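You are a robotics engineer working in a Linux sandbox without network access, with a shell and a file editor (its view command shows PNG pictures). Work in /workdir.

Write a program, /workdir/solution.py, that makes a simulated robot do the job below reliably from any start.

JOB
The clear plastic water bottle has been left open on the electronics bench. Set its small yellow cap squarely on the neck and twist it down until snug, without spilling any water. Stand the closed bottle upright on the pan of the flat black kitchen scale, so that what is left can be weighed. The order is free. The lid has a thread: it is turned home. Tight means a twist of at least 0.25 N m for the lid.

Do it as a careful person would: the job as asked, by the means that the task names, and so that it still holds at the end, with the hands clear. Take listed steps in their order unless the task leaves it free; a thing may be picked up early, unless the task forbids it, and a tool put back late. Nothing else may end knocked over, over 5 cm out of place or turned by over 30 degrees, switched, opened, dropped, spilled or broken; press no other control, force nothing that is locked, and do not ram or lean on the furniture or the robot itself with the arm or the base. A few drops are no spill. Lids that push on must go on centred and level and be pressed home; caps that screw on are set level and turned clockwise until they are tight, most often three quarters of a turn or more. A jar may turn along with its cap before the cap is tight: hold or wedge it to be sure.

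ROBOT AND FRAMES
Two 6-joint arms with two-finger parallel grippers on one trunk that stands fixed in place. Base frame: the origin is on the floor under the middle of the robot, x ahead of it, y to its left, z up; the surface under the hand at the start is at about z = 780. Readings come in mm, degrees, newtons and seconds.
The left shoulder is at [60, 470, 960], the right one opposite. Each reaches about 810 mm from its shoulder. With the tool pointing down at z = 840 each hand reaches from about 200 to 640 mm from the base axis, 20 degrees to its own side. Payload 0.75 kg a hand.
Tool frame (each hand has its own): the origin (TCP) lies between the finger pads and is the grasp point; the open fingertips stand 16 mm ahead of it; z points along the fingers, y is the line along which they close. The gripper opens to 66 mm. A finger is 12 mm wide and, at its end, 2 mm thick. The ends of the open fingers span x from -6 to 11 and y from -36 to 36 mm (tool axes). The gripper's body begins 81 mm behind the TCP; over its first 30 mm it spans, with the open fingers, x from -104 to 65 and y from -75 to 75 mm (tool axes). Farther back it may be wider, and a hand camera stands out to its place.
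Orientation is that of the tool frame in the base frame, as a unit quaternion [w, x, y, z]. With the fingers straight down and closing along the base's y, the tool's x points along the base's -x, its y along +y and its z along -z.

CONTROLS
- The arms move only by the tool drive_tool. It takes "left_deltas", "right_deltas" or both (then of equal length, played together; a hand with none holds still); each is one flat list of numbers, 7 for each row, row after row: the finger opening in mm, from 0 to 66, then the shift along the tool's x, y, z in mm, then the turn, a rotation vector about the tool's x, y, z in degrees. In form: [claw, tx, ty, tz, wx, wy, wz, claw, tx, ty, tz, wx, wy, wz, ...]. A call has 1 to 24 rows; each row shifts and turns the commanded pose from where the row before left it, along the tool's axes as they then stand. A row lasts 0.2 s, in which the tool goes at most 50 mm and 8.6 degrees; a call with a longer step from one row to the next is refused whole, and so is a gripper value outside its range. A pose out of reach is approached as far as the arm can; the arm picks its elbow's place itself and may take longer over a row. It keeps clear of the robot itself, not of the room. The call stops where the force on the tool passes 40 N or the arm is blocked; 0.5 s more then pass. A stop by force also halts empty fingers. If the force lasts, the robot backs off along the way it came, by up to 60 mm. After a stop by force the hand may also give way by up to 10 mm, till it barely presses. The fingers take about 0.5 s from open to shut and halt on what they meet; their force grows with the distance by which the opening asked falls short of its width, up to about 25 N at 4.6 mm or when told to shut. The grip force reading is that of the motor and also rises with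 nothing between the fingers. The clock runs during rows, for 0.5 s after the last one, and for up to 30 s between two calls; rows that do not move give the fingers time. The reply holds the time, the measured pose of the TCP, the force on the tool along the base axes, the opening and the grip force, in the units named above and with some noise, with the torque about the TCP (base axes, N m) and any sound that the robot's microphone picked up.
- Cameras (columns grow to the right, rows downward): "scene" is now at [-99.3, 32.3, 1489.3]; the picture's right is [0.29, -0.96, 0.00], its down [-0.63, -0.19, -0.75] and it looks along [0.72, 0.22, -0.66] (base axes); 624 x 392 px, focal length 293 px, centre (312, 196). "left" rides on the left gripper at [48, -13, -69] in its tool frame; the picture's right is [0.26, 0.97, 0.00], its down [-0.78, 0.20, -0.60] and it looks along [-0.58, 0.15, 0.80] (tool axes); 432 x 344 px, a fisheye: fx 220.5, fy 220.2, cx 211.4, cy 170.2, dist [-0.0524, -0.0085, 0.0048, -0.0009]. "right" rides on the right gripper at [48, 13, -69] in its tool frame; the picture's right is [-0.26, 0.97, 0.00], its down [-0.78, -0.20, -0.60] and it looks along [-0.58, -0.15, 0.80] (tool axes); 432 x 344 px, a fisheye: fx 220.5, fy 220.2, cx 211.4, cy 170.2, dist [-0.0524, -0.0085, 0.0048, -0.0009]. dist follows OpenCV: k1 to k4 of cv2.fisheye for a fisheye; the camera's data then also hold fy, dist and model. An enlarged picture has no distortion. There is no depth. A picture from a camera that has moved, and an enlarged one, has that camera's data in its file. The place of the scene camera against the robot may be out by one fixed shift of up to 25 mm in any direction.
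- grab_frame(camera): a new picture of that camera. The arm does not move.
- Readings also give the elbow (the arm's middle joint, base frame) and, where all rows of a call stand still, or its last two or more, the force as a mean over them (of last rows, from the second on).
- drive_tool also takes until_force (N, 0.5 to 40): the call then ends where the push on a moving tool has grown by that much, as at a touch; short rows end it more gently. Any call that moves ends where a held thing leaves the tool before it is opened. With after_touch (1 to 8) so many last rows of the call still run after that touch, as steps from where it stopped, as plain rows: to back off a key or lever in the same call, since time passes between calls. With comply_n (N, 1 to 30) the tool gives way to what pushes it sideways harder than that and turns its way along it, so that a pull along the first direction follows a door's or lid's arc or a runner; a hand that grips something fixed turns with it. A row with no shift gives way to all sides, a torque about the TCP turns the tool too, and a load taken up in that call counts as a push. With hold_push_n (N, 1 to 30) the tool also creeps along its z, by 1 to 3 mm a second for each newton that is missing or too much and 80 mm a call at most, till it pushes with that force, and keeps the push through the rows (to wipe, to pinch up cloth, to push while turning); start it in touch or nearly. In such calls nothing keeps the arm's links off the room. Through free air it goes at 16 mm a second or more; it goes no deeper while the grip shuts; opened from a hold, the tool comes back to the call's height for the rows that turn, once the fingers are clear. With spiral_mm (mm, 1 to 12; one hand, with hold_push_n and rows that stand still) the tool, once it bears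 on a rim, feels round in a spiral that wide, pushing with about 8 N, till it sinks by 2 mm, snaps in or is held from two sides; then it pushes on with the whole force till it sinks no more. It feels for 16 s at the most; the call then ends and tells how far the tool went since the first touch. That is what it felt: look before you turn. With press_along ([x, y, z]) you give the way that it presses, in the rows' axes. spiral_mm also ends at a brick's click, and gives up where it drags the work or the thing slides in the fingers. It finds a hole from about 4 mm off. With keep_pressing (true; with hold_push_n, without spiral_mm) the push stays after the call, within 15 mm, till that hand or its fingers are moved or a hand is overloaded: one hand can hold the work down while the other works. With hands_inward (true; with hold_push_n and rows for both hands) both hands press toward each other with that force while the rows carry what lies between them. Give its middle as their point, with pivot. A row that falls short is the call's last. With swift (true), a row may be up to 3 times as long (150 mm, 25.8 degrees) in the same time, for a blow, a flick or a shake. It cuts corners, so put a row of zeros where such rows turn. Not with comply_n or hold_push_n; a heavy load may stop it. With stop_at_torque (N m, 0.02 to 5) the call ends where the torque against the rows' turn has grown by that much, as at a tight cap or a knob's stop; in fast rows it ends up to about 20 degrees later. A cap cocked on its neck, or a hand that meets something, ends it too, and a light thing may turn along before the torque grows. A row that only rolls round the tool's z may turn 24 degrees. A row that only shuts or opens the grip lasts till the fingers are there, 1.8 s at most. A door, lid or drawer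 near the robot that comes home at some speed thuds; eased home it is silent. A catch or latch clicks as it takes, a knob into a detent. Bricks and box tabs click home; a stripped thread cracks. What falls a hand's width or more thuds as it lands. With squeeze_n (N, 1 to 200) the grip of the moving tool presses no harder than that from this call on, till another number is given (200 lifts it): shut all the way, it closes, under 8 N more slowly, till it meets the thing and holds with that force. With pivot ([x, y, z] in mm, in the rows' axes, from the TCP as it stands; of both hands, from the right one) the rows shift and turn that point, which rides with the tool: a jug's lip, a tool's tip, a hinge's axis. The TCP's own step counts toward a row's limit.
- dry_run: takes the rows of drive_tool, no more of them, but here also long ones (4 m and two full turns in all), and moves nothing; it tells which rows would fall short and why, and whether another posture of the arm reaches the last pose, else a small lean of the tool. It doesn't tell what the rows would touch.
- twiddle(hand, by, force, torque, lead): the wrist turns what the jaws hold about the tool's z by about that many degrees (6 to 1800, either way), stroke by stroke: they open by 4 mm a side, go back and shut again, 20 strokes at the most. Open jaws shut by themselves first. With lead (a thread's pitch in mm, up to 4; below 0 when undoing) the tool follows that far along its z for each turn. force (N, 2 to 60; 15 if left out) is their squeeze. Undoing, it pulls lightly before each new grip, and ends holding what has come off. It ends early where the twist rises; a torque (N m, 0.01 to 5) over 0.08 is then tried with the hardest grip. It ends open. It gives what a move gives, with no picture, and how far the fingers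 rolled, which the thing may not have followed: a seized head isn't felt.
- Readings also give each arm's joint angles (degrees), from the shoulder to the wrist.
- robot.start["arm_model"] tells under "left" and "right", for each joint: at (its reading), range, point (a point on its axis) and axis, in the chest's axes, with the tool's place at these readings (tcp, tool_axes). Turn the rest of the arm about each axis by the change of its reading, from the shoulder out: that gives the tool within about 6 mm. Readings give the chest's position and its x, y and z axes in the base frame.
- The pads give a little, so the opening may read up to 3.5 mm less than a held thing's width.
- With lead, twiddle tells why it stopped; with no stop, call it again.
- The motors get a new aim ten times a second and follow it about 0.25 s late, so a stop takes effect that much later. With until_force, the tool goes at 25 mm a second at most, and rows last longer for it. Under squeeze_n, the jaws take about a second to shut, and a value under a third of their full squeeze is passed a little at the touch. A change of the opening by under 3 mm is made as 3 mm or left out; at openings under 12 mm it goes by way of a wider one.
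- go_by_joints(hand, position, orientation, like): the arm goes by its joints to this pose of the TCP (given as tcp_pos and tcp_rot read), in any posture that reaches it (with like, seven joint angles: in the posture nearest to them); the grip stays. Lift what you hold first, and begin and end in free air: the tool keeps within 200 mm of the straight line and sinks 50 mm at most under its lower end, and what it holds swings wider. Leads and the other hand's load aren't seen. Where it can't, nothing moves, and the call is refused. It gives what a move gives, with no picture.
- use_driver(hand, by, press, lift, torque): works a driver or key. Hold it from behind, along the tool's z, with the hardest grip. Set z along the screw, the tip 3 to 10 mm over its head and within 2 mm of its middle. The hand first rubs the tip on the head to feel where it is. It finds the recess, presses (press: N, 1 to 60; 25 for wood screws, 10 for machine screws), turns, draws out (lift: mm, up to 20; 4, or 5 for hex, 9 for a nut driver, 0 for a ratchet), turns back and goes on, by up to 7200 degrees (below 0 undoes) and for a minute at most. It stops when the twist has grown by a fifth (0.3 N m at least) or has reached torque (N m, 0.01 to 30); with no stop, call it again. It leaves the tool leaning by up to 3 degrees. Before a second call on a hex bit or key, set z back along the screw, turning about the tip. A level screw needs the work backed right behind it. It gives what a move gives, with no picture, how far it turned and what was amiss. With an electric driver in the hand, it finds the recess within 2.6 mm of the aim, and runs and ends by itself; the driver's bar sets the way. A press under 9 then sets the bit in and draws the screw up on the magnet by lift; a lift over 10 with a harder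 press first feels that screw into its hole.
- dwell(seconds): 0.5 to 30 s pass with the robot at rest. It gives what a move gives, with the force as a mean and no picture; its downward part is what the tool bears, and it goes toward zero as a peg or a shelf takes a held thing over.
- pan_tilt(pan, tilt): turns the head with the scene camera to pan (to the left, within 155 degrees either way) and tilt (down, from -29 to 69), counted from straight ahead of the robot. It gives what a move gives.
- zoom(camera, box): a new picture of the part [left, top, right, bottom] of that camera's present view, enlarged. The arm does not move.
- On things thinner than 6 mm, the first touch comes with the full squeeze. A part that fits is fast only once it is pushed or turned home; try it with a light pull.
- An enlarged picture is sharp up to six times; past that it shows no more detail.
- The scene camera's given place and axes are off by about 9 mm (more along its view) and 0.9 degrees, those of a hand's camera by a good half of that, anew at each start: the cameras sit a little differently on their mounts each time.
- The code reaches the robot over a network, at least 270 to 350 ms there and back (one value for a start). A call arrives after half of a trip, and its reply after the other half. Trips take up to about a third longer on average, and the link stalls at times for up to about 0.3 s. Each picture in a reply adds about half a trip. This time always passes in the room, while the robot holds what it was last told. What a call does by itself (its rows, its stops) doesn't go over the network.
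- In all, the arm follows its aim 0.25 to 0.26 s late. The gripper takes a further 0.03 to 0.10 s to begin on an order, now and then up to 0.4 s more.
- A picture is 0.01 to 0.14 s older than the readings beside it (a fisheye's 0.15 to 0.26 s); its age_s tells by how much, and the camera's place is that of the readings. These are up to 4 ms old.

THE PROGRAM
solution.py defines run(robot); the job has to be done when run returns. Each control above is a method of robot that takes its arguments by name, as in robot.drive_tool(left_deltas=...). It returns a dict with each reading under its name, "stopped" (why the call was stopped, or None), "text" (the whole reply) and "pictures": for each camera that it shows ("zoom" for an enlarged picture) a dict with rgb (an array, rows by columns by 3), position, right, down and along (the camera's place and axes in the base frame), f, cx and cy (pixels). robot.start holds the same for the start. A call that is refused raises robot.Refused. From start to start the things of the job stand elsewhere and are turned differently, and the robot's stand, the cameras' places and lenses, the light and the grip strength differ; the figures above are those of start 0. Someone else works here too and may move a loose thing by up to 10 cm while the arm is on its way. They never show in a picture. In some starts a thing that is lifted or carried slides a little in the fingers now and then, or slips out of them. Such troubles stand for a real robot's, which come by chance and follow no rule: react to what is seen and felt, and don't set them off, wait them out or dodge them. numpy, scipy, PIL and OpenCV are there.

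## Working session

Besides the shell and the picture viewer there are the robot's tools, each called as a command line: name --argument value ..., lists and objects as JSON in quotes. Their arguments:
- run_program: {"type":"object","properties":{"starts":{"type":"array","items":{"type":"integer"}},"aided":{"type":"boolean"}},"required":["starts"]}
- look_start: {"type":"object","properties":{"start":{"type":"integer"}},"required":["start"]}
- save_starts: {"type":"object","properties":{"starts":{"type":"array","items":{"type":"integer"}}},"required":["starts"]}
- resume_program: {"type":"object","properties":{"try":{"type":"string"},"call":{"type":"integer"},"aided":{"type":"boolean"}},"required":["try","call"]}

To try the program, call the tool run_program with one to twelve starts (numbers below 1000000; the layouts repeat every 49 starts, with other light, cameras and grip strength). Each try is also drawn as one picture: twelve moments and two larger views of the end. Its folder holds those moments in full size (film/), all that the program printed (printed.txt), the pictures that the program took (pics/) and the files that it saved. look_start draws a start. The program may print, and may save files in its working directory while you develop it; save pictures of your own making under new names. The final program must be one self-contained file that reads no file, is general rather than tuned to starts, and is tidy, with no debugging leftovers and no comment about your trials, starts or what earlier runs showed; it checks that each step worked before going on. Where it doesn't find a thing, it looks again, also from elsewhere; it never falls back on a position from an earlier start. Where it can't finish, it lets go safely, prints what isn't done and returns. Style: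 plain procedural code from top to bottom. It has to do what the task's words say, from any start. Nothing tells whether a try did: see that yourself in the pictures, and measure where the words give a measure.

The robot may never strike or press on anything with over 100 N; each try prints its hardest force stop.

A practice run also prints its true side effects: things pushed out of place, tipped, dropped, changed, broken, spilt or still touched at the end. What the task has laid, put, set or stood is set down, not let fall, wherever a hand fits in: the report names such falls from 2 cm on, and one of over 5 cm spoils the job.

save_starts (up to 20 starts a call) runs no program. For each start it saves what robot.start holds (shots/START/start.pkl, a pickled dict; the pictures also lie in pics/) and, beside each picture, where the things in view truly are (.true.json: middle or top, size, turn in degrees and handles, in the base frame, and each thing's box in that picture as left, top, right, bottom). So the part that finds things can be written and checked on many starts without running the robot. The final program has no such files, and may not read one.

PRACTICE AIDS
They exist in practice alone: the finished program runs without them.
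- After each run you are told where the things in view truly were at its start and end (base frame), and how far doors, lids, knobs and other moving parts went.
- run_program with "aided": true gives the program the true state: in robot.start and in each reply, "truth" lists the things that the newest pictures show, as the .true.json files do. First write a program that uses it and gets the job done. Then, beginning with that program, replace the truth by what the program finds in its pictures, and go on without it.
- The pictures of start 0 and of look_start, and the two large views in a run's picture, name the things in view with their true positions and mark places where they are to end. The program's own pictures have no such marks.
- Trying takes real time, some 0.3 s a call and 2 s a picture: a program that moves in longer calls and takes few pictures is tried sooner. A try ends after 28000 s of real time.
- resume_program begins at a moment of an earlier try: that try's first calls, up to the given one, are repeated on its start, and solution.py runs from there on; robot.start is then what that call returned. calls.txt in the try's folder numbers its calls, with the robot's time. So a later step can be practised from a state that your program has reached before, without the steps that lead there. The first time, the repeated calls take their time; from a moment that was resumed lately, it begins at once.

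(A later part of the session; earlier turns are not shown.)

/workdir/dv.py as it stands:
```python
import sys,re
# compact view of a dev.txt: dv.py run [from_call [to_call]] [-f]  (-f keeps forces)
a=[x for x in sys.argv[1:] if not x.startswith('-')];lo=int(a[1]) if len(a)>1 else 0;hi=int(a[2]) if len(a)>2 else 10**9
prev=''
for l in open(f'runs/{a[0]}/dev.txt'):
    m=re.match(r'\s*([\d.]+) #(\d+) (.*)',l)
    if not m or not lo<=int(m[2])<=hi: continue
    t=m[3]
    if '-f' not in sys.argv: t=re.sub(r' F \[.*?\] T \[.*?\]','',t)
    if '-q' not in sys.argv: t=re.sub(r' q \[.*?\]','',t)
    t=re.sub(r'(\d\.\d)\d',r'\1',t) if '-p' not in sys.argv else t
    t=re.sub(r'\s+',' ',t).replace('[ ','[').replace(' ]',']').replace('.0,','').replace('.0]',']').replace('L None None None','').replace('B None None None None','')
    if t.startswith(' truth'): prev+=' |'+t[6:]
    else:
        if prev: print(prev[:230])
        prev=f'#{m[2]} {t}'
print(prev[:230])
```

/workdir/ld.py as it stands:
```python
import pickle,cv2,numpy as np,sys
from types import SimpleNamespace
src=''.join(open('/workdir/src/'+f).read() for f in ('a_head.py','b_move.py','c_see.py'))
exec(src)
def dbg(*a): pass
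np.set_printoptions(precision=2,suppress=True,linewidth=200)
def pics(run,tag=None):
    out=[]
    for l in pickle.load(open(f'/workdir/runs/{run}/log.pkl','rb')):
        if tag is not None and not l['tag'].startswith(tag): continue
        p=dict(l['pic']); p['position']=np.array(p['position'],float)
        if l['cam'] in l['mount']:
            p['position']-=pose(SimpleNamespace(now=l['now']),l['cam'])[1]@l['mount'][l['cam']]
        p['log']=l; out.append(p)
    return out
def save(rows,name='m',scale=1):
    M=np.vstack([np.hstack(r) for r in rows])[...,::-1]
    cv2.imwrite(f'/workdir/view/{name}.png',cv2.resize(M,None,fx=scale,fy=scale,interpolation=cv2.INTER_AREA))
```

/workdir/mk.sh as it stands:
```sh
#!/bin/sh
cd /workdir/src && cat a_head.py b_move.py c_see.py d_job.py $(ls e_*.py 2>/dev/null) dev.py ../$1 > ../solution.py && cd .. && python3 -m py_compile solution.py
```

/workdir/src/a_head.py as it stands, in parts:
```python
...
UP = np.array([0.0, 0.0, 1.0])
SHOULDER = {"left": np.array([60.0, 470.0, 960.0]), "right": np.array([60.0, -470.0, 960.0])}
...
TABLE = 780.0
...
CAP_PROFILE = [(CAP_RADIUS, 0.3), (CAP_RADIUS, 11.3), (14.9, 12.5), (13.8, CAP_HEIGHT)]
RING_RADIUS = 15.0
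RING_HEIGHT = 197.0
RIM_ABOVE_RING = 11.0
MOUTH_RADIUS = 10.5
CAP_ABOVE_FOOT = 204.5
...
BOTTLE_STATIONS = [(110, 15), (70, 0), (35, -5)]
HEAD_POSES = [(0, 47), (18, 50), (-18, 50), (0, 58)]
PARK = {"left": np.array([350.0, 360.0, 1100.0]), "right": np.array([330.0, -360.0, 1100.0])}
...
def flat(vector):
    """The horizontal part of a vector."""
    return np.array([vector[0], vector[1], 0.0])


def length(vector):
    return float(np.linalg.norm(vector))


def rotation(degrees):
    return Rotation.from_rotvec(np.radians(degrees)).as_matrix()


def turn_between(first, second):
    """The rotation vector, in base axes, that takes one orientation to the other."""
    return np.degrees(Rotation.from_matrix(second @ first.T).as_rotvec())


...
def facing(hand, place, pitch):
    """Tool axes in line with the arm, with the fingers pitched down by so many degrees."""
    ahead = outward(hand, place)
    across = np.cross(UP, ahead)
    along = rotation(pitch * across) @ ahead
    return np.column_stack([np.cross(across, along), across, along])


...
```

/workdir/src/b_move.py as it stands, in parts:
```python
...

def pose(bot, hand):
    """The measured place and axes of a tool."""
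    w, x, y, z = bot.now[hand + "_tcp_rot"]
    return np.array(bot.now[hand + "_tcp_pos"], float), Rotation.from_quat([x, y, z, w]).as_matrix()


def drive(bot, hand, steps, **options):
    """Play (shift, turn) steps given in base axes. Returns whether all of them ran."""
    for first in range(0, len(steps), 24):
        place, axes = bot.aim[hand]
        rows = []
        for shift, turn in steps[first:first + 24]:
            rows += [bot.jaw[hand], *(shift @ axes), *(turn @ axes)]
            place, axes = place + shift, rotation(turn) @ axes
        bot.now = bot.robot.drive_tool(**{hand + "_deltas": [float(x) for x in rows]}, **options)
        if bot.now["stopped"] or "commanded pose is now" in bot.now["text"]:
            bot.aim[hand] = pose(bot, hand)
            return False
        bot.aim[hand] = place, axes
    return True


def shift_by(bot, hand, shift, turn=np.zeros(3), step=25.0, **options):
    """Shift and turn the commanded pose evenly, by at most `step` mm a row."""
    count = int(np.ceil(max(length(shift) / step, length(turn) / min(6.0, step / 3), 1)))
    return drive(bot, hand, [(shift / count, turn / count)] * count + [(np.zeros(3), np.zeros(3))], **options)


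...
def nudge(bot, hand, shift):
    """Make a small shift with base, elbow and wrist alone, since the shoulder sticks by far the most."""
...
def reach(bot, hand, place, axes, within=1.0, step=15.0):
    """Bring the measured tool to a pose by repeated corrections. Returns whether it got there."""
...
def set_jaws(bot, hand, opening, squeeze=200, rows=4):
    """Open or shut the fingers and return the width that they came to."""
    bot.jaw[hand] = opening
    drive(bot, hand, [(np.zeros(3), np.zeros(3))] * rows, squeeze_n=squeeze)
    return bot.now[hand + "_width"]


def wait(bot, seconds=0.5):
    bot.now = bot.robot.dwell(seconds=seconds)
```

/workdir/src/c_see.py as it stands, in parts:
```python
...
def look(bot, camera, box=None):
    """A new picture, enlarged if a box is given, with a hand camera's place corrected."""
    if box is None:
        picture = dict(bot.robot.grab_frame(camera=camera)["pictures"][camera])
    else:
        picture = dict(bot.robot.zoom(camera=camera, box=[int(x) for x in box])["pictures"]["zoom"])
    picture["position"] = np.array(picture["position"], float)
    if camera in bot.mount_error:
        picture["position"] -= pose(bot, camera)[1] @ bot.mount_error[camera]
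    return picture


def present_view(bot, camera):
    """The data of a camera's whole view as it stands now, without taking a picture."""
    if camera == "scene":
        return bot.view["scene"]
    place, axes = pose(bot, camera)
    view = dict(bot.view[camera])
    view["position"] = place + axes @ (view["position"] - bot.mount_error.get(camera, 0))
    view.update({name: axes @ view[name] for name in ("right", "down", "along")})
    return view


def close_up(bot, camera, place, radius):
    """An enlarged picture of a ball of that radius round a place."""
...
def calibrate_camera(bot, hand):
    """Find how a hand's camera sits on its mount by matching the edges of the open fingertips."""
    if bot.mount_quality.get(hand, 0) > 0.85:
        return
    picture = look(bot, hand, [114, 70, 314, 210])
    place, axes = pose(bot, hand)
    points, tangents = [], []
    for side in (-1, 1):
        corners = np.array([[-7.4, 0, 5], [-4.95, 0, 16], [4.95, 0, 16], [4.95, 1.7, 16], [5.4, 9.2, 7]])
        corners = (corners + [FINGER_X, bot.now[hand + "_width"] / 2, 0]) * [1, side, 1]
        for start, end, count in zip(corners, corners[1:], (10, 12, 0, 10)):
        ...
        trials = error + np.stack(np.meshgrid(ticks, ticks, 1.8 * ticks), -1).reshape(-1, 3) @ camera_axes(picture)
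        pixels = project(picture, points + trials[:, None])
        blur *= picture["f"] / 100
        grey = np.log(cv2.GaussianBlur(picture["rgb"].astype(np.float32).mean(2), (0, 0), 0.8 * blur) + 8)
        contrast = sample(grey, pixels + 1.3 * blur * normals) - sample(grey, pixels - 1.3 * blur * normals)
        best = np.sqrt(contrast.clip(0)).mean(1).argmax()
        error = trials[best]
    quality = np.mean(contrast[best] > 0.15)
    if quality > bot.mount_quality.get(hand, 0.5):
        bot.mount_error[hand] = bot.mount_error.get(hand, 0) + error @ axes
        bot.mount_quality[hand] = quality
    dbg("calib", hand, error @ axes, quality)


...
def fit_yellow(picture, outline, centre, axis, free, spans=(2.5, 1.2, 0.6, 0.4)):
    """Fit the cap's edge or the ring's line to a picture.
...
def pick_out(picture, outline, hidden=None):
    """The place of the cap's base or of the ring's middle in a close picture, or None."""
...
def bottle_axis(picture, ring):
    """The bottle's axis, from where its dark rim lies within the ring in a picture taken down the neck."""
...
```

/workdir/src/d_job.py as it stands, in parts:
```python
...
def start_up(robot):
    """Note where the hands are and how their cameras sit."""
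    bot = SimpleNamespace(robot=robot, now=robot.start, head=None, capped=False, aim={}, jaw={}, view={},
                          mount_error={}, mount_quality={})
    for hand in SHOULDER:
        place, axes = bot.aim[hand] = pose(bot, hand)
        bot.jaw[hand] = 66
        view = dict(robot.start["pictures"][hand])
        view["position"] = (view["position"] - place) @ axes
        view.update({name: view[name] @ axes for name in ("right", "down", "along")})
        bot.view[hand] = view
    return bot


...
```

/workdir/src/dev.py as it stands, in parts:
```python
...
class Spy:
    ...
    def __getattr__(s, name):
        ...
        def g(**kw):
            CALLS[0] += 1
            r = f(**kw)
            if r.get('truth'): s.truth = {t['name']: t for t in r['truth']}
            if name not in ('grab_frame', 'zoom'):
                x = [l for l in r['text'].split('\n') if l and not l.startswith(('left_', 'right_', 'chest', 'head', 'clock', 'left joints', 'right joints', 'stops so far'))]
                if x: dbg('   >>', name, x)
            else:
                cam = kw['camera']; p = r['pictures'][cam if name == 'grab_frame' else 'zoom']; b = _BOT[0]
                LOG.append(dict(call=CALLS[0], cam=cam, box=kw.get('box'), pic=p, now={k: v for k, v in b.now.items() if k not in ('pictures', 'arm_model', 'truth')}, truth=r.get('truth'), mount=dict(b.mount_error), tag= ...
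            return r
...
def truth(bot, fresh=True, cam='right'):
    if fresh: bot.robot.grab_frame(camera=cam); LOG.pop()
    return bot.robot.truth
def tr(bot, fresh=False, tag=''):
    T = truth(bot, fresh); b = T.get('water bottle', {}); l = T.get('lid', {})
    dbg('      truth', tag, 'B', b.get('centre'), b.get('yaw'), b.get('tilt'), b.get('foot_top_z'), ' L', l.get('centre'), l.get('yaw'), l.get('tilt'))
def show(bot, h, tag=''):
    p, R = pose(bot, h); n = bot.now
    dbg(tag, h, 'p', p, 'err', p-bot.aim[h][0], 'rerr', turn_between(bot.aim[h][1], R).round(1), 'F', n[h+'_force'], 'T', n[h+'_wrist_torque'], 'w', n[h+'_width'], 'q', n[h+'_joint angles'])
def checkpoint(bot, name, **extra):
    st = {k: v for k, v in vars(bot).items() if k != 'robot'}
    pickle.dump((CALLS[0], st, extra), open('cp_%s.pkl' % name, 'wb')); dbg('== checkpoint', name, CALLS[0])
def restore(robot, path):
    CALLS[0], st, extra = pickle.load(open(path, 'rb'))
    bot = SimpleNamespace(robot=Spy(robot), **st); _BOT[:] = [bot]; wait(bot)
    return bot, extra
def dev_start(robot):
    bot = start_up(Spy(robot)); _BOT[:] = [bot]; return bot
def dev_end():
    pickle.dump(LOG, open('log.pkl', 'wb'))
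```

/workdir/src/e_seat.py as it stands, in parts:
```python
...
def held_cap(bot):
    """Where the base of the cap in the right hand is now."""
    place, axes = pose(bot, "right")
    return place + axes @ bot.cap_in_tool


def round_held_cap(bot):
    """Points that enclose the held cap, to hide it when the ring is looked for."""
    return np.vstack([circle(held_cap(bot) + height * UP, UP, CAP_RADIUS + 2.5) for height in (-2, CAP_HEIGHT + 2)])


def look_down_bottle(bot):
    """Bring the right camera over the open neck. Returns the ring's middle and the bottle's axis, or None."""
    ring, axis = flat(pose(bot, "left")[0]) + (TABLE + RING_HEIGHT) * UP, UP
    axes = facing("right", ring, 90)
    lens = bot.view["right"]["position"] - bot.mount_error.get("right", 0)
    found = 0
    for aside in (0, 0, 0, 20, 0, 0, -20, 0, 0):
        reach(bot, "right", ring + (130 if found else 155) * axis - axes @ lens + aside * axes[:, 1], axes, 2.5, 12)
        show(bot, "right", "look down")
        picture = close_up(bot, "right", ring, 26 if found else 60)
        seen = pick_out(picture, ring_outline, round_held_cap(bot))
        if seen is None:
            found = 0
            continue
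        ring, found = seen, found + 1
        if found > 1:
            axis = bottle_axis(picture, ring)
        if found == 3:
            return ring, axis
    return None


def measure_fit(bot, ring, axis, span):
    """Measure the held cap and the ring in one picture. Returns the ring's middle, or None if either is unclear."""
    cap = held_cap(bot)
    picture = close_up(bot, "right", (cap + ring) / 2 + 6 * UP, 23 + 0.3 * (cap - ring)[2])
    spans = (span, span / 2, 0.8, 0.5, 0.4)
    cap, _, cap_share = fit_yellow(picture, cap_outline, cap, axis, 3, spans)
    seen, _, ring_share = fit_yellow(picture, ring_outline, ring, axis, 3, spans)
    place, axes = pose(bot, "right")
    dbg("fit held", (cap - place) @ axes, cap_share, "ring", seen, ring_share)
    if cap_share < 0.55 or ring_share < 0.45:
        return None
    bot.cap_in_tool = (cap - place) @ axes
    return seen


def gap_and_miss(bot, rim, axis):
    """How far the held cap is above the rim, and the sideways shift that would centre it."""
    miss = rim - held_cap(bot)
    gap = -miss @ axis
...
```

```bash
cd /workdir && python3 dv.py 022_start0 -p | sed 's/right p//; s/rerr.*//' | cut -c1-130 | head -90
```

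```text
#165 look down  [382.5 -104.9 1070.] err [-1.41 -2.8 2.54] 
#166 pick_out ring_outline 3080 [377.2 -103.1 1052.24] [377.2 -103.1 1052.24] 0.0
#166 pick_out ring_outline 1457 [323.05 -133.58 980.32] [323.5 -133.56 984.02] 0.99
#168 look down  [360.4 -107.8 1052.1] err [3.04 0.75 -11.17] 
#169 pick_out ring_outline 5524 [323.1 -134.02 979.09] [323.15 -134.1 982.29] 1.0
#169 axis [0.31 -0.31] 11.03 0.38
#171 look down  [362.8 -110.5 1049.6] err [0.82 3.31 -10.5] 
#172 pick_out ring_outline 5686 [323.21 -133.93 979.13] [323.17 -134.02 982.31] 1.0
#172 axis [0.37 -0.37] 11.06 0.36
#176 fit held [3.44 0.38 17.] 0.83 ring [322.06 -135.11 982.47] 0.76
#177 fit held [3.5 0.42 17.05] 0.86 ring [322.01 -135.09 982.51] 0.76
#178  sink 33.45 [-1.53 -2.2] pushed 0 F 2.5
#179  sink 30.28 [1.35 -0.09] pushed 0 F 6.9
#180  sink 23.81 [0.17 0.32] pushed 0 F 6.1
#181  sink 17.54 [-0.74 0.75] pushed 0 F 5.1
#182  sink 13.22 [-0.59 0.75] pushed 0 F 5.4
#183  sink 8.21 [0.11 0.96] pushed 0 F -1.0
#184  sink 8.31 [-0.32 0.76] pushed 0 F 2.5
#185  sink 8.47 [-0.67 -0.11] pushed 0 F -6.5
#186 fit held [3.32 0.43 16.63] 0.8 ring [323.02 -135.74 982.77] 0.65
#187  sink 8.44 [1.45 -1.36] pushed 0 F 5.0
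#188  sink 8.57 [-0.38 -1.35] pushed 0 F -4.7
#189  sink 8.77 [-0.38 -1.36] pushed 0 F -1.1
#190  sink 8.87 [-0.39 0.93] pushed 0 F 1.3
#191  sink 9.06 [0.75 1.13] pushed 0 F 3.1
#192  sink 6.96 [-0.26 0.98] pushed 0 F 5.7
#193  sink 6.86 [-0.47 0.9] pushed 0 F 3.3
#194  sink 6.59 [-0.46 -0.53] pushed 0 F -2.5
#195  sink 6.97 [0.47 -0.57] pushed 0 F 2.3
#196  sink 6.97 [0.4 -0.65] pushed 0 F 1.4
#197  sink 6.47 [0.46 -0.55] pushed 0 F 5.1
#198  sink 6.17 [0.26 -0.62] pushed 0 F 4.9
#199  sink 6.09 [0.35 -0.18] pushed 0 F 4.8
#200  sink 3.89 [0.2 -0.1] pushed 0 F 6.0
#201  sink 3.81 [0.04 0.16] pushed 0 F 4.5
#202  sink 3.11 [-0.4 0.18] pushed 0 F 6.0
#203  sink 2.91 [-0.62 0.24] pushed 0 F 5.1
#204  sink 2.1 [0.14 0.19] pushed 0 F 4.3
#205 fit held [3.55 0.24 16.69] 0.77 ring [323.22 -136.15 982.76] 0.51
#206  sink 0.74 [-0.1 0.2] pushed 0.2 F 5.5
#207  sink 0.54 [-0.27 0.18] pushed 1.51 F 3.4
#208  sink 0.33 [0.21 0.26] pushed 1.7 F 4.8
#209  sink 0.23 [0.07 0.25] pushed 2.0 F 3.4
#210  sink -1.55 [0.04 0.61] pushed 1.71 F 6.4
#211  sink -1.81 [0.3 -0.49] pushed 2.96 F 5.9
#212  sink -3.01 [0.47 -0.4] pushed 3.26 F 5.7
#213  sink -5.4 [-0.2 -0.26] pushed 2.36 F 4.7
#214  sink -7.19 [-0.57 -0.03] pushed 2.07 F 7.0
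#215  sink -7.31 [0.07 0.1] pushed 3.45 F 11.3
#216  sink -7.32 [0.11 0.08] pushed 4.94 F 12.7
#217 fit held [3.43 0.17 17.21] 0.77 ring [321.35 -137.53 987.22] 0.33
#217 RESULT (0, 0) gap -7.32 seen -7.32 [-0.11 -0.08] | B [326 -136 887] 91.0 0 [780 993] L [325 -136 993] -82.0 1
#225  sink 15.65 [0.36 0.31] pushed 0 F -6.0
#226  sink 14.17 [1.56 1.12] pushed 0 F 6.8
#227  sink 14.03 [1.09 0.09] pushed 0 F 1.0
#228  sink 10.26 [-0.67 0.31] pushed 0 F 6.2
#229  sink 9.96 [-0.78 0.26] pushed 0 F 4.0
#230  sink 8.8 [0.77 -0.3] pushed 0 F 5.5
#231 fit held [3.77 0.49 17.55] 0.78 ring [322.86 -135.69 982.18] 0.65
#232  sink 3.74 [-0.35 0.26] pushed 0 F 5.9
#233  sink 3.54 [-0.2 0.14] pushed 0 F 4.0
#234  sink 2.8 [0.33 -0.47] pushed 0 F 6.7
#235  sink 2.29 [0.42 -0.54] pushed 0 F 7.1
#236  sink 2.0 [0.26 -0.51] pushed 0 F 6.2
#237  sink 1.3 [-0.17 -0.52] pushed 0 F -0.4
#238  sink 1.21 [-0.28 -0.47] pushed 0 F -0.5
#239  sink 1.21 [-0.35 -0.41] pushed 0.0 F 0.4
#240  sink 1.25 [-0.22 0.39] pushed 0.04 F -0.2
#241  sink 1.16 [-0.25 0.56] pushed 0 F 0.6
#242  sink 1.05 [-0.03 0.44] pushed 0 F 4.2
#243  sink 0.85 [-0.11 0.51] pushed 0 F 5.1
#244  sink 0.85 [-0.04 0.45] pushed 0 F 2.4
#245  sink 0.75 [-0.04 0.45] pushed 0 F 1.5
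#246  sink 0.75 [-0.1 0.38] pushed 0 F -1.7
#247  sink 0.5 [0.41 -0.16] pushed 0 F 3.0
#248  sink 0.4 [0.38 -0.28] pushed 0 F 2.5
#249  sink 0.11 [0.24 -0.28] pushed 0 F 5.8
#250  sink -0.07 [-1.3 -0.29] pushed 0 F -1.5
#251 fit held [3.08 0.3 17.] 0.8 ring [323.1 -136.16 982.72] 0.42
```

```bash
cd /workdir && python3 - <<'EOF'
def edit(path, pairs):
    s=open(path).read()
    for a,b in pairs:
        assert a in s, (path,a)
        s=s.replace(a,b)
    open(path,'w').write(s)
open('/workdir/ed.py','w').write('''def edit(path, *pairs):
    s=open('/workdir/'+path).read()
    for a,b in zip(pairs[::2],pairs[1::2]):
        assert a in s, (path,a)
        s=s.replace(a,b)
    open('/workdir/'+path,'w').write(s)
def between(path, start, end, new):
    s=open('/workdir/'+path).read(); a=s.index(start); b=s.index(end,a) if end else len(s)
    open('/workdir/'+path,'w').write(s[:a]+new+s[b:])
''')
exec(open('/workdir/ed.py').read())
between('src/b_move.py','def pose(','def drive(','''def read_pose(bot, hand):
    """The place and axes of a tool as the motors give them."""
    w, x, y, z = bot.now[hand + "_tcp_rot"]
    return np.array(bot.now[hand + "_tcp_pos"], float), Rotation.from_quat([x, y, z, w]).as_matrix()


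def pose(bot, hand):
    """The place and axes of a tool, corrected for the lean that its camera has shown."""
    place, axes = read_pose(bot, hand)
    return place, bot.lean[hand] @ axes


''')
edit('src/b_move.py','bot.aim[hand] = pose(bot, hand)','bot.aim[hand] = read_pose(bot, hand)')
edit('src/c_see.py','''    if camera in bot.mount_error:
        picture["position"] -= pose(bot, camera)[1] @ bot.mount_error[camera]
''','''    if camera != "scene":
        place, axes = pose(bot, camera)
        lean = bot.lean[camera]
        picture["position"] = place + lean @ (picture["position"] - place) - axes @ bot.mount_error[camera]
        picture.update({name: lean @ picture[name] for name in ("right", "down", "along")})
''','bot.mount_error.get(camera, 0)','bot.mount_error[camera]',
'bot.mount_error[hand] = bot.mount_error.get(hand, 0) + error @ axes','bot.mount_error[hand] = bot.mount_error[hand] + error @ axes',
'bot.mount_quality.get(hand, 0)','bot.mount_quality[hand]','bot.mount_quality.get(hand, 0.5)','bot.mount_quality[hand]')
edit('src/d_job.py','''mount_error={}, mount_quality={})''','''lean={}, mount_error={}, mount_quality={})''',
'''        place, axes = bot.aim[hand] = pose(bot, hand)
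        bot.jaw[hand] = 66
''','''        place, axes = bot.aim[hand] = read_pose(bot, hand)
        bot.jaw[hand], bot.lean[hand] = 66, np.eye(3)
        bot.mount_error[hand], bot.mount_quality[hand] = np.zeros(3), 0.5
''')
edit('src/dev.py',"_BOT[:] = [bot]; wait(bot)","_BOT[:] = [bot]; wait(bot)\n    if not hasattr(bot, 'lean'): bot.lean = dict(left=np.eye(3), right=np.eye(3))",
"mount=dict(b.mount_error),","mount=dict(b.mount_error), lean=dict(b.lean),",
"def dev_start(","""def resume(robot, name, runs='*'):
    import glob
    for f in sorted(glob.glob('/workdir/runs/%s_start*/cp_%s.pkl' % (runs, name)), reverse=True):
        st = pickle.load(open(f, 'rb'))[1]
        if all(length(np.array(st['now'][h + '_tcp_pos']) - robot.start[h + '_tcp_pos']) < 1.0 for h in SHOULDER) and abs(st['now']['clock'] - robot.start['clock']) < 3:
            return restore(robot, f)
    raise Exception('no checkpoint')
def dev_start(""")
edit('ld.py',"""            p['position']-=pose(SimpleNamespace(now=l['now']),l['cam'])[1]@l['mount'][l['cam']]
""","""            P,A=read_pose(SimpleNamespace(now=l['now']),l['cam']); Q=l.get('lean',{}).get(l['cam'],np.eye(3))
            p['position']=P+Q@(p['position']-P-A@l['mount'][l['cam']])
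            for n in ('right','down','along'): p[n]=Q@np.array(p[n])
""")
between('src/e_seat.py','def look_down_bottle',None,'''def look_down_bottle(bot):
    """Bring the right camera over the open neck, and learn from the upright bottle how the hand truly leans.

    Returns the middle of the ring, or None.
    """
    ring = flat(pose(bot, "left")[0]) + (TABLE + RING_HEIGHT) * UP
    lens = bot.view["right"]["position"] - bot.mount_error["right"]
    found = 0
    for aside in (0, 0, 0, 20, 0, 0, -20, 0, 0):
        axes = bot.lean["right"] @ facing("right", ring, 90)
        reach(bot, "right", ring + (130 if found else 155) * UP - axes @ lens + aside * axes[:, 1], axes, 2.5, 12)
        show(bot, "right", "look down")
        picture = close_up(bot, "right", ring, 26 if found else 60)
        seen = pick_out(picture, ring_outline, round_held_cap(bot))
        if seen is None:
            found = 0
            continue
        ring, found = seen, found + 1
        if found > 1:
            upright = rotation(np.degrees(np.cross(bottle_axis(picture, ring), UP)))
            place = pose(bot, "right")[0]
            bot.lean["right"] = upright @ bot.lean["right"]
            ring = place + upright @ (ring - place)
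        if found == 3:
            return ring
    return None


def measure_fit(bot, ring, span):
    """Measure the held cap and the ring in one picture. Returns the ring's middle, or None if either is unclear."""
    cap = held_cap(bot)
    picture = close_up(bot, "right", (cap + ring) / 2 + 6 * UP, 23 + 0.3 * (cap - ring)[2])
    spans = (span, span / 2, 0.8, 0.5, 0.4)
    cap, _, cap_share = fit_yellow(picture, cap_outline, cap, UP, 3, spans)
    seen, _, ring_share = fit_yellow(picture, ring_outline, ring, UP, 3, spans)
    place, axes = pose(bot, "right")
    dbg("fit held", (cap - place) @ axes, cap_share, "ring", seen, ring_share)
    if cap_share < 0.55 or ring_share < 0.4:
        return None
    bot.cap_in_tool = (cap - place) @ axes
    return seen


def sink_cap(bot, rim, goal):
    """Lower the cap, keeping it centred, until it is `goal` above the rim or is held up. Returns its height."""
    free_lag = -np.inf
    for _ in range(50):
        miss = rim - held_cap(bot)
        gap, aside = -miss[2], flat(miss)
        lag = pose(bot, "right")[0][2] - bot.aim["right"][0][2]
        bot.free_lag = max(bot.free_lag, lag) if gap > 1.5 else bot.free_lag
        dbg("  sink", gap, aside @ pose(bot, "right")[1][:, :2], "lag", lag - bot.free_lag, "F", bot.now["right_force"][2])
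        centred = length(aside) < 0.35 + 0.08 * max(gap - 2, 0) or gap < 0
        if gap < goal + 0.7 and centred or lag > bot.free_lag + 3.5:
            break
        down = min(np.clip(0.4 * gap, 1.5, 5), max(gap - goal, 1.0)) if centred else 0.3 * (gap > max(goal, 1.5))
        gain = 0.3 if gap < -2 else 0.6 if length(aside) < 2 else 0.9
        nudge(bot, "right", gain * aside - down * UP)
    return gap


''')
EOF
cat > e16.py <<'EOF'
def run(robot):
  bot, ex = resume(robot, 'ready', '021')
  try:
    bot.cap_in_tool = ex['held']
    ring = look_down_bottle(bot)
    R = bot.lean["right"] @ facing("right", ring, 90)
    reach(bot, "right", ring + (RIM_ABOVE_RING + 28) * UP - R @ bot.cap_in_tool, R, 2, 10)
    ring = measure_fit(bot, ring, 8 if bot.cap_in_tool[2] < 20 else 4); ring = measure_fit(bot, ring, 2)
    for off in ((0, 0), (.8, 0), (-.8, 0), (0, .8), (0, -.8), (1.4, 0), (-1.4, 0), (0, 1.4), (0, -1.4)):
        o = R[:, :2] @ off + RIM_ABOVE_RING * UP
        bot.free_lag = -np.inf
        sink_cap(bot, ring + o, 8)
        r2 = measure_fit(bot, ring, 1.6); ring = ring if r2 is None else r2
        sink_cap(bot, ring + o, -0.8); entry = held_cap(bot) - ring - RIM_ABOVE_RING * UP
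        gap = sink_cap(bot, ring + o, -12)
        dbg("RESULT", off, "entry", entry @ R[:, :2], "gap", gap); tr(bot, True)
        for k in range(12):
            m = ring + o - held_cap(bot)
            if -m[2] > 17: break
            nudge(bot, "right", 5 * UP + 0.5 * flat(m))
  finally:
    dev_end()
EOF
sed -i '/^    free_lag = -np.inf$/d' src/e_seat.py; ./mk.sh e16.py
```

```text
(no output)
```

resume_program --try "021_start0" --call 162 --aided true

```text
start 0: the program ran to its end; ended at 617 s after 315 calls; force stops 0; side effects: bottle is still touched; bottle/cap is still touched; picture: runs/023_start0/film.png
truly, at the start (base frame, mm): water bottle middle [462.0, 43.0, 886.0], turned 107.0 degrees; kitchen scale pan top [675.0, -140.0, 798.0], turned -90.0 degrees; lid middle [450.0, -100.0, 786.0], turned -90.0 degrees
truly, at the end (base frame, mm): water bottle middle [325.0, -137.0, 887.0], turned 91.0 degrees; kitchen scale pan top [675.0, -140.0, 798.0], turned -90.0 degrees; lid middle [328.0, -138.0, 1021.0], turned -82.0 degrees; kitchen scale tare button middle [571.0, -195.0, 799.0], slid to -0.0 (shut 0.0, open 2.0); kitchen scale middle [657.0, -140.0, 789.0], turned -90.0 degrees; radio transmitter middle [649.0, 140.0, 800.0], turned -90.0 degrees
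truly, parts that move: kitchen scale tare button slides from 0 (shut) to 2 (open) mm: -0 at the start, -0 to -0 on the way, -0 at the end
```

resume_program --try "021_start5" --call 172 --aided true

```text
start 5: the program ran to its end; ended at 551 s after 248 calls; force stops 0; side effects: bottle is still touched; bottle/cap is still touched; picture: runs/024_start5/film.png
truly, at the start (base frame, mm): water bottle middle [362.0, -21.0, 886.0], turned 92.0 degrees; kitchen scale pan top [675.0, -140.0, 798.0], turned -90.0 degrees; lid middle [450.0, -100.0, 786.0], turned -90.0 degrees
truly, at the end (base frame, mm): water bottle middle [350.0, -124.0, 887.0], turned 88.0 degrees; kitchen scale pan top [675.0, -140.0, 798.0], turned -90.0 degrees; lid middle [350.0, -125.0, 1021.0], turned -84.0 degrees; kitchen scale tare button middle [571.0, -195.0, 799.0], slid to -0.0 (shut 0.0, open 2.0); kitchen scale middle [657.0, -140.0, 789.0], turned -90.0 degrees; radio transmitter middle [649.0, 140.0, 800.0], turned -90.0 degrees
truly, parts that move: kitchen scale tare button slides from 0 (shut) to 2 (open) mm: -0 at the start, -0 to -0 on the way, -0 at the end
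```

resume_program --try "021_start7" --call 138 --aided true

```text
start 7: the program ran to its end; ended at 623 s after 334 calls; force stops 0; side effects: bottle is still touched; bottle/cap is still touched; picture: runs/025_start7/film.png
truly, at the start (base frame, mm): water bottle middle [458.0, 141.0, 886.0], turned -48.0 degrees; kitchen scale pan top [675.0, -90.0, 798.0], turned -90.0 degrees; lid middle [450.0, -50.0, 786.0], turned -90.0 degrees
truly, at the end (base frame, mm): water bottle middle [344.0, -135.0, 887.0], turned -76.0 degrees; kitchen scale pan top [675.0, -90.0, 798.0], turned -90.0 degrees; lid middle [345.0, -136.0, 1024.0], turned -76.0 degrees; kitchen scale middle [657.0, -90.0, 789.0], turned -90.0 degrees
truly, parts that move: kitchen scale tare button slides from 0 (shut) to 2 (open) mm: -0 at the start, -0 to -0 on the way, -0 at the end; pitch stick turns from 0 (shut) to 24 (open) degrees: -0 at the start, -0 to -0 on the way, -0 at the end
```

```bash
cd /workdir && for r in 023_start0 024_start5 025_start7; do python3 dv.py $r -p | grep -E "RESULT|axis" | sed 's/| B \[\([^]]*\)\] [^ ]* \([0-9]*\) \[[^]]*\]/B \1 t\2/' | cut -c1-130; done; python3 dv.py 024_start5 -p | grep "fit held" | cut -c1-90
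```

```text
#169 axis [0.34 -0.31] 11.0 0.35
#171 axis [0. -0.1] 11.06 0.37
#208 RESULT (0, 0) entry [0.54 -0.01] gap -5.18 B 326 -136 886 t0 L [325 -136 995] -82.0 3
#248 RESULT (0.8, 0) entry [1.2 -0.08] gap -6.54 B 326 -136 887 t0 L [325 -137 993] -82.0 1
#281 RESULT (-0.8, 0) entry [-0.6 -0.] gap -7.05 B 327 -136 887 t0 L [327 -135 993] -83.0 0
#311 RESULT (0, 0.8) entry [-0.53 1.27] gap -1.01 B 325 -137 887 t0 L [323 -136 999] -82.0 1
#337 RESULT (0, -0.8) entry [-0.52 -0.67] gap -7.27 B 325 -137 887 t0 L [325 -136 993] -83.0 1
#369 RESULT (1.4, 0) entry [1.69 -0.02] gap -1.78 B 326 -137 887 t0 L [325 -138 999] -82.0 2
#398 RESULT (-1.4, 0) entry [-1.09 0.23] gap -0.82 B 326 -137 887 t0 L [326 -135 999] -82.0 1
#439 RESULT (0, 1.4) entry [-0.41 1.82] gap -1.3 B 326 -137 887 t0 L [324 -136 999] -82.0 2
#469 RESULT (0, -1.4) entry [-0.51 -0.72] gap -6.89 B 326 -137 887 t0 L [326 -137 993] -82.0 1
#178 axis [-0.39 -0.49] 11.13 0.35
#181 axis [0.18 0.] 11.03 0.39
#200 RESULT (0, 0) entry [0.57 0.11] gap -1.63 B 351 -123 887 t0 L [351 -124 1000] -84.0 1
#230 RESULT (0.8, 0) entry [0.59 -0.27] gap -1.5 B 351 -123 887 t0 L [350 -124 999] -83.0 2
#261 RESULT (-0.8, 0) entry [-0.57 -0.12] gap -7.45 B 352 -123 887 t0 L [352 -123 993] -84.0 0
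#292 RESULT (0, 0.8) entry [0.04 1.08] gap -1.14 B 350 -124 887 t0 L [349 -124 999] -83.0 1
#313 RESULT (0, -0.8) entry [0.58 -0.91] gap -0.97 B 350 -124 887 t0 L [351 -125 999] -83.0 2
#335 RESULT (1.4, 0) entry [1.95 0.09] gap -1.87 B 350 -124 887 t0 L [349 -125 999] -83.0 1
#366 RESULT (-1.4, 0) entry [-0.94 0.44] gap -7.26 B 351 -124 887 t0 L [351 -124 993] -84.0 0
#390 RESULT (0, 1.4) entry [0.64 1.67] gap -1.98 B 350 -124 887 t0 L [348 -123 999] -83.0 1
#413 RESULT (0, -1.4) entry [-0.08 -1.65] gap -1.2 B 350 -124 887 t0 L [351 -125 1000] -84.0 1
#143 axis [-0.18 -0.49] 11.06 0.31
#148 axis [-0.24 -0.07] 10.85 0.32
#212 RESULT (0, 0) entry [-0.02 -0.2] gap -1.97 B 347 -130 887 t1 L [346 -132 1000] -77.0 1
#244 RESULT (0.8, 0) entry [1.26 0.36] gap -1.66 B 347 -131 887 t1 L [345 -133 1000] -77.0 1
#277 RESULT (-0.8, 0) entry [-0.79 0.28] gap -7.97 B 348 -131 887 t1 L [347 -131 993] -77.0 1
#312 RESULT (0, 0.8) entry [-0.24 1.07] gap -1.28 B 345 -133 887 t0 L [344 -132 999] -76.0 1
#343 RESULT (0, -0.8) entry [-0.22 -0.58] gap -8.11 B 345 -134 887 t0 L [344 -134 993] -76.0 0
#373 RESULT (1.4, 0) entry [0.28 0.25] gap -1.65 B 343 -134 887 t0 L [341 -136 1000] -76.0 1
#408 RESULT (-1.4, 0) entry [-2.74 -0.02] gap -8.39 B 344 -135 887 t1 L [344 -134 993] -75.0 1
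#440 RESULT (0, 1.4) entry [0.47 1.71] gap -2.66 B 344 -135 887 t0 L [342 -133 1000] -75.0 1
#465 RESULT (0, -1.4) entry [-0.19 -1.17] gap -2.31 B 345 -134 887 t1 L [345 -134 1000] -76.0 1
#184 fit held [3.25 0.32 17.44] 0.76 ring [348.8 -119.86 985.] 0.95
#185 fit held [3.24 0.37 17.55] 0.76 ring [348.8 -119.82 984.92] 0.94
#191 fit held [3.27 0.21 17.56] 0.73 ring [349.01 -119.58 984.84] 0.69
#211 fit held [3.35 0.03 17.24] 0.77 ring [348.85 -119.56 984.86] 0.72
#241 fit held [3.49 0.05 17.18] 0.78 ring [348.91 -119.57 984.68] 0.78
#275 fit held [3.37 -0.03 17.36] 0.8 ring [347.49 -120.01 984.71] 0.81
#305 fit held [3.41 0.01 17.62] 0.8 ring [347.58 -120.09 984.55] 0.73
#326 fit held [3.47 0.23 17.7] 0.76 ring [347.1 -120.16 984.76] 0.71
#349 fit held [3.25 0.19 17.46] 0.77 ring [347.48 -119.93 984.18] 0.78
#380 fit held [3.27 -0.05 17.15] 0.76 ring [347.65 -120.08 985.3] 0.69
#402 fit held [3.13 0.06 17.44] 0.79 ring [347.96 -119.83 984.59] 0.77
```

```bash
cd /workdir && python3 - <<'EOF'
exec(open('/workdir/ed.py').read())
edit('src/a_head.py','RING_RADIUS = 15.0','RING_RADIUS = 15.25','RIM_ABOVE_RING = 11.0','RIM_ABOVE_RING = 12.2','MOUTH_RADIUS = 10.5','MOUTH_RADIUS = 11.1',
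'HEAD_POSES =','''SEAT_OFFSETS = [(0, 0), (0, 0), (-0.9, 0), (0.9, 0), (0, -0.9), (0, 0.9), (0, 0),
                (-1.1, -1.1), (1.1, 1.1), (-1.1, 1.1), (1.1, -1.1), (-1.8, 0), (1.8, 0)]
HEAD_POSES =''')
between('src/e_seat.py','def sink_cap',None,'''def sink_cap(bot, rim, goal):
    """Lower the cap, keeping it centred, until it is `goal` above the rim or is held up. Returns its height."""
    free_lag = -np.inf
    for _ in range(60):
        miss = rim - held_cap(bot)
        gap, aside = -miss[2], flat(miss)
        lag = pose(bot, "right")[0][2] - bot.aim["right"][0][2]
        if gap > 1.5 or free_lag == -np.inf:
            free_lag = max(free_lag, lag)
        dbg("  sink", gap, aside @ pose(bot, "right")[1][:, :2], "lag", lag - free_lag, "F", bot.now["right_force"][2])
        centred = length(aside) < 0.35 + 0.08 * max(gap - 2, 0) or gap < 0
        if gap < goal + 0.7 and centred or lag > free_lag + 3.5:
            break
        down = min(np.clip(0.4 * gap, 1.5, 5), max(gap - goal, 1.0)) if centred else 0.3 * (gap > max(goal, 1.5))
        gain = 0.3 if gap < -2 else 0.6 if length(aside) < 2 else 0.9
        nudge(bot, "right", gain * aside - down * UP)
    return gap


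def raise_cap(bot, rim, height):
    """Draw the cap straight up until it is that far above the rim."""
    for _ in range(20):
        miss = rim - held_cap(bot)
        if -miss[2] > height:
            return
        nudge(bot, "right", 5 * UP + 0.5 * flat(miss))


def seat_cap(bot):
    """Set the held cap over the neck, so that it sinks onto the thread. Returns whether it sits there."""
    ring = look_down_bottle(bot)
    if ring is None:
        return False
    axes = bot.lean["right"] @ facing("right", ring, 90)
    reach(bot, "right", ring + (RIM_ABOVE_RING + 28) * UP - axes @ bot.cap_in_tool, axes, 2, 10)
    ring = measure_fit(bot, ring, 5)
    for offset in SEAT_OFFSETS:
        to_rim = RIM_ABOVE_RING * UP + axes[:, :2] @ offset
        if ring is not None:
            sink_cap(bot, ring + to_rim, 8)
            ring = measure_fit(bot, ring, 3)
        if ring is None:
            return False
        gap = sink_cap(bot, ring + to_rim, -12)
        dbg("RESULT", offset, "gap", gap); tr(bot, True)
        if gap < -4.5:
            return True
        raise_cap(bot, ring + to_rim, 15)
    return False


''')
EOF
cat > e17.py <<'EOF'
def centre_on_cap(bot, base):
    set_jaws(bot, "right", 48)
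    axes = facing("right", base, 90)
    for k in range(3):
        base, _, share = fit_yellow(close_up(bot, "right", base + 6 * UP, 26), cap_outline, base, UP, 3)
        P, A = pose(bot, "right"); dbg("cap in tool", (base - P) @ A, share, "tilt", turn_between(A, axes))
        if k == 0: shift_by(bot, "right", np.zeros(3), turn_between(A, axes))
        if k < 2: reach(bot, "right", base + 12 * UP - 0.5 * axes[:, 0], axes, 0.6, 5)
    return base
def run(robot):
  bot, ex = resume(robot, 'ready', '021')
  try:
    bot.cap_in_tool = ex['held']
    assert seat_cap(bot)
    checkpoint(bot, 'seated')
    base = centre_on_cap(bot, held_cap(bot)); tr(bot, True)
    checkpoint(bot, 'centred', base=base)
    for k in range(2):
        bot.now = bot.robot.twiddle(hand="right", by=540, force=15, torque=0.4, lead=3)
        show(bot, "right", "twiddled"); show(bot, "left"); tr(bot, True)
  finally:
    dev_end()
EOF
./mk.sh e17.py
```

```text
(no output)
```

resume_program --try "021_start0" --call 162 --aided true

```text
start 0: the program ran to its end; ended at 348 s after 49 calls; force stops 0; side effects: bottle is still touched; picture: runs/026_start0/film.png
truly, at the start (base frame, mm): water bottle middle [462.0, 43.0, 886.0], turned 107.0 degrees; kitchen scale pan top [675.0, -140.0, 798.0], turned -90.0 degrees; lid middle [450.0, -100.0, 786.0], turned -90.0 degrees
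truly, at the end (base frame, mm): water bottle middle [327.0, -136.0, 887.0], turned 90.0 degrees; kitchen scale pan top [675.0, -140.0, 798.0], turned -90.0 degrees; lid middle [327.0, -136.0, 991.0], turned 128.0 degrees; kitchen scale tare button middle [571.0, -195.0, 799.0], slid to -0.0 (shut 0.0, open 2.0); kitchen scale middle [657.0, -140.0, 789.0], turned -90.0 degrees; pitch stick middle [649.0, 98.0, 842.0], turned to -0.0 degrees (shut 0.0, open 24.0); radio transmitter middle [649.0, 140.0, 800.0], turned -90.0 degrees
truly, parts that move: kitchen scale tare button slides from 0 (shut) to 2 (open) mm: -0 at the start, -0 to -0 on the way, -0 at the end; pitch stick turns from 0 (shut) to 24 (open) degrees: -0 at the start, -0 to -0 on the way, -0 at the end
```

resume_program --try "021_start3" --call 208 --aided true

```text
start 3: the program ran to its end; ended at 512 s after 116 calls; force stops 0; side effects: bottle is still touched; picture: runs/027_start3/film.png
truly, at the start (base frame, mm): water bottle middle [414.0, 30.0, 886.0], turned 16.0 degrees; kitchen scale pan top [675.0, -190.0, 798.0], turned -90.0 degrees; lid middle [450.0, -150.0, 786.0], turned -90.0 degrees
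truly, at the end (base frame, mm): water bottle middle [343.0, -135.0, 887.0], turned 8.0 degrees; kitchen scale pan top [675.0, -190.0, 798.0], turned -90.0 degrees; lid middle [343.0, -136.0, 990.0], turned 18.0 degrees; kitchen scale tare button middle [571.0, -245.0, 799.0], slid to -0.0 (shut 0.0, open 2.0); kitchen scale middle [657.0, -190.0, 789.0], turned -90.0 degrees; radio transmitter middle [649.0, 90.0, 800.0], turned -90.0 degrees
truly, parts that move: kitchen scale tare button slides from 0 (shut) to 2 (open) mm: -0 at the start, -0 to -0 on the way, -0 at the end; pitch stick turns from 0 (shut) to 24 (open) degrees: -0 at the start, -0 to -0 on the way, -0 at the end
```

resume_program --try "021_start7" --call 138 --aided true

```text
start 7: the program ran to its end; ended at 397 s after 68 calls; force stops 0; side effects: bottle is still touched; picture: runs/028_start7/film.png
truly, at the start (base frame, mm): water bottle middle [458.0, 141.0, 886.0], turned -48.0 degrees; kitchen scale pan top [675.0, -90.0, 798.0], turned -90.0 degrees; lid middle [450.0, -50.0, 786.0], turned -90.0 degrees
truly, at the end (base frame, mm): water bottle middle [348.0, -131.0, 887.0], turned -75.0 degrees; kitchen scale pan top [675.0, -90.0, 798.0], turned -90.0 degrees; lid middle [347.0, -132.0, 991.0], turned 65.0 degrees; kitchen scale tare button middle [571.0, -145.0, 799.0], slid to -0.0 (shut 0.0, open 2.0); kitchen scale middle [657.0, -90.0, 789.0], turned -90.0 degrees
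truly, parts that move: kitchen scale tare button slides from 0 (shut) to 2 (open) mm: -0 at the start, -0 to -0 on the way, -0 at the end
```

```bash
cd /workdir; for r in 026_start0 027_start3 028_start7; do python3 dv.py $r -p -q | grep -vE "sink|look down|pick_out|fit held|axis" | sed 's/| B \[\([^]]*\)\] \([^ ]*\) \([0-9]*\) \[[^]]*\]/B \1 y\2 t\3/; s/rerr \[[^]]*\]//' | cut -c1-230; done; grep -h ">> twiddle" runs/02[678]_start*/dev.txt | cut -c1-500
```

```text
#198 RESULT (0, 0) gap -6.74 B 327 -136 887 y90.0 t0 L [326 -136 993] -83.0 1
#199 == checkpoint seated 199
#201 cap in tool [2.38 -0.42 15.33] 0.81 tilt [-0.85 3.91 1.29]
#205 cap in tool [0.28 -0.43 12.24] 0.84 tilt [0.14 0.03 -0.02]
#206 cap in tool [0.29 -0.48 12.24] 0.84 tilt [0.14 0.03 -0.02] B 327 -136 887 y90.0 t0 L [327 -136 993] -83.0 0
#207 == checkpoint centred 207
#208  >> twiddle ['stopped: the force on the tool changed by as much as was asked; the commanded pose is now the measured one', 'fingers rolled: 152.0', 'strokes: 4']
#208 twiddled right p [327.9 -136.3 1029.] err [-0.01 -1.43 34.24]  w 65.5 q [49.8, 14.4, 0 77 3 89.8, -61.7]
#208  left p [346.5 -130.1 956.4] err [1.14 -0.65 -8.7]  w 37.1 q [64.4, 40.5, 0 90.9, -0.3, -42.8, 0] B 327 -136 887 y90.0 t0 L [327 -136 991] 128.0 0
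#210  >> twiddle ['fingers rolled: 0.0', 'strokes: 0', 'stopped: the jaws are shut, and hold nothing']
#210 twiddled right p [328.4 -135.2 1029.5] err [0.49 -0.33 34.74]  w 0.0 q [49.8, 14.4, 0 76.9, 3.1, 89.7, -61.7]
#210  left p [346.5 -130.1 956.4] err [1.14 -0.65 -8.7]  w 37.1 q [64.4, 40.4, 0 90.9, -0.2, -42.7, 0] B 327 -136 887 y90.0 t0 L [327 -136 991] 128.0 0
#274 RESULT (0, 0) gap -2.26 B 342 -133 887 y7.0 t1 L [344 -133 997] -80.0 2
#299 RESULT (0, 0) gap -6.64 B 343 -133 887 y7.0 t0 L [343 -133 993] -80.0 0
#300 == checkpoint seated 300
#302 cap in tool [3.7 -0.38 14.75] 0.79 tilt [-1.09 0.91 0.05]
#311 cap in tool [0.68 0.4 11.15] 0.86 tilt [0.17 -0.15 0.05]
#319 cap in tool [0.77 -0.11 13.31] 0.8 tilt [0.17 -0.15 -0.06] B 343 -133 887 y7.0 t0 L [343 -134 993] -80.0 0
#320 == checkpoint centred 320
#321  >> twiddle ['stopped: the force on the tool changed by as much as was asked; the commanded pose is now the measured one', 'fingers rolled: 326.0', 'strokes: 5']
#321 twiddled right p [336.9 -120.6 1047.3] err [-7.36 4.95 48.75]  w 66.0 q [51.7, 16.1, 0 71 -0.2, 91.2, 168]
#321  left p [344.3 -136.5 969.8] err [1.15 -1.12 8.22]  w 34.1 q [64.8, 39.1, 0 89.5, -0.7, -38.9, 0.4] B 343 -135 887 y8.0 t1 L [343 -136 990] 18.0 1
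#323  >> twiddle ['fingers rolled: 0.0', 'strokes: 0', 'stopped: the jaws are shut, and hold nothing']
#323 twiddled right p [336.9 -121.5 1047.7] err [-7.36 4.05 49.15]  w 0.0 q [51.7, 16.1, 0 70.9, -0.4, 91.5, 168.2]
#323  left p [344.4 -136.4 969.8] err [1.25 -1.02 8.22]  w 34.1 q [64.8, 39 0 89.5, -0.6, -38.8, 0.4] B 343 -135 887 y8.0 t1 L [343 -136 990] 18.0 1
#181 RESULT (0, 0) gap -6.96 B 348 -131 887 y-74.0 t1 L [347 -131 993] -75.0 2
#182 == checkpoint seated 182
#184 cap in tool [0.72 -0.29 14.44] 0.79 tilt [1.69 0.84 -0.17]
#193 cap in tool [-0.42 -0.45 13.68] 0.82 tilt [0.32 -0.56 0.23]
#201 cap in tool [2.57 -0.26 13.15] 0.77 tilt [-0.27 0.18 0.62] B 348 -131 887 y-74.0 t1 L [347 -131 993] -76.0 1
#202 == checkpoint centred 202
#203  >> twiddle ['fingers rolled: 185.0', 'strokes: 4']
#203 twiddled right p [345.5 -124.3 996.] err [-0.52 -0.78 -12.66]  w 65.6 q [49.3, 15.8, 0 81.4, 2.6, 79.5, 148.4]
#203  left p [345.9 -138.4 959.2] err [2.7 -0.22 2.58]  w 35.1 q [64.8, 40.4, 0 88.8, -0.2, -38.9, 0] B 349 -131 887 y-75.0 t0 L [348 -131 991] 100.0 0
#205  >> twiddle ['fingers rolled: 37.0', 'strokes: 3']
#205 twiddled right p [347.1 -123.5 994.2] err [1.08 0.02 -14.46]  w 65.9 q [48.9, 16.4, 0 80.8, 3.4, 79.8, 147.5]
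#205  left p [344.8 -138.8 959.2] err [1.6 -0.62 2.58]  w 35.1 q [64.9, 40.4, 0 88.8, -0.3, -38.9, -0.3] B 348 -131 887 y-75.0 t0 L [347 -132 991] 65.0 0
 272.9 #208    >> twiddle ['stopped: the force on the tool changed by as much as was asked; the commanded pose is now the measured one', 'fingers rolled: 152.0', 'strokes: 4']
 342.3 #210    >> twiddle ['fingers rolled: 0.0', 'strokes: 0', 'stopped: the jaws are shut, and hold nothing']
 435.2 #321    >> twiddle ['stopped: the force on the tool changed by as much as was asked; the commanded pose is now the measured one', 'fingers rolled: 326.0', 'strokes: 5']
 505.8 #323    >> twiddle ['fingers rolled: 0.0', 'strokes: 0', 'stopped: the jaws are shut, and hold nothing']
 270.9 #203    >> twiddle ['fingers rolled: 185.0', 'strokes: 4']
 332.1 #205    >> twiddle ['fingers rolled: 37.0', 'strokes: 3']
```

```bash
cd /workdir && cat > e18.py <<'EOF'
def run(robot):
  bot, ex = resume(robot, 'centred')
  try:
    base = ex['base']
    for sgn in (1, -1):
        r = bot.robot.dry_run(right_deltas=[48, 0, 0, 0, 0, 0, sgn * 15] * 11)
    def roll(a, **o):
        n = int(np.ceil(abs(a) / 12)); z = bot.aim["right"][1][:, 2]
        return drive(bot, "right", [(np.zeros(3), z * a / n)] * n + [(np.zeros(3), np.zeros(3))] * 2, **o)
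    def rep(tag):
        T = truth(bot); b = T['water bottle']; l = T['lid']; n = bot.now; P, A = read_pose(bot, "right")
        dbg(tag, 'q7 %.1f lag %.1f Tz %.2f F' % (n['right_joint angles'][6], turn_between(bot.aim['right'][1], A) @ A[:, 2], n['right_wrist_torque'] @ A[:, 2]), n['right_force'], 'p', P, 'w', n['right_width'], n['left_width'], 'L', l['yaw'], l['centre'][2], 'B', b['yaw'], b['tilt'])
    rep('start'); roll(20); rep('free'); roll(20); rep('free'); roll(-40); rep('back')
    for stroke in range(4):
        set_jaws(bot, "right", 0, squeeze=8, rows=6); set_jaws(bot, "right", 0); rep('grip')
        for k in range(4 if stroke != 2 else 8):
            roll(26 if stroke != 2 else 13); rep('turn')
        set_jaws(bot, "right", 48); roll(-104); rep('open')
  finally:
    dev_end()
EOF
./mk.sh e18.py
```

```text
(no output)
```

resume_program --try "027_start3" --call 320 --aided true

```text
start 3: the program ran to its end; ended at 539 s after 74 calls; force stops 0; side effects: bottle is still touched; picture: runs/029_start3/film.png
truly, at the start (base frame, mm): water bottle middle [414.0, 30.0, 886.0], turned 16.0 degrees; kitchen scale pan top [675.0, -190.0, 798.0], turned -90.0 degrees; lid middle [450.0, -150.0, 786.0], turned -90.0 degrees
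truly, at the end (base frame, mm): water bottle middle [343.0, -132.0, 887.0], turned 10.0 degrees; kitchen scale pan top [675.0, -190.0, 798.0], turned -90.0 degrees; lid middle [342.0, -129.0, 991.0], turned -2.0 degrees; kitchen scale tare button middle [571.0, -245.0, 799.0], slid to -0.0 (shut 0.0, open 2.0); kitchen scale middle [657.0, -190.0, 789.0], turned -90.0 degrees; radio transmitter middle [649.0, 90.0, 800.0], turned -90.0 degrees
truly, parts that move: kitchen scale tare button slides from 0 (shut) to 2 (open) mm: -0 at the start, -0 to -0 on the way, -0 at the end; pitch stick turns from 0 (shut) to 24 (open) degrees: -0 at the start, -0 to -0 on the way, -0 at the end; throttle stick turns from 0 (shut) to 48 (open) degrees: -0 at the start, -0 to -0 on the way, -0 at the end; radio power key slides from 0 (shut) to 2 (open) mm: -0 at the start, -0 to -0 on the way, -0 at the end
```

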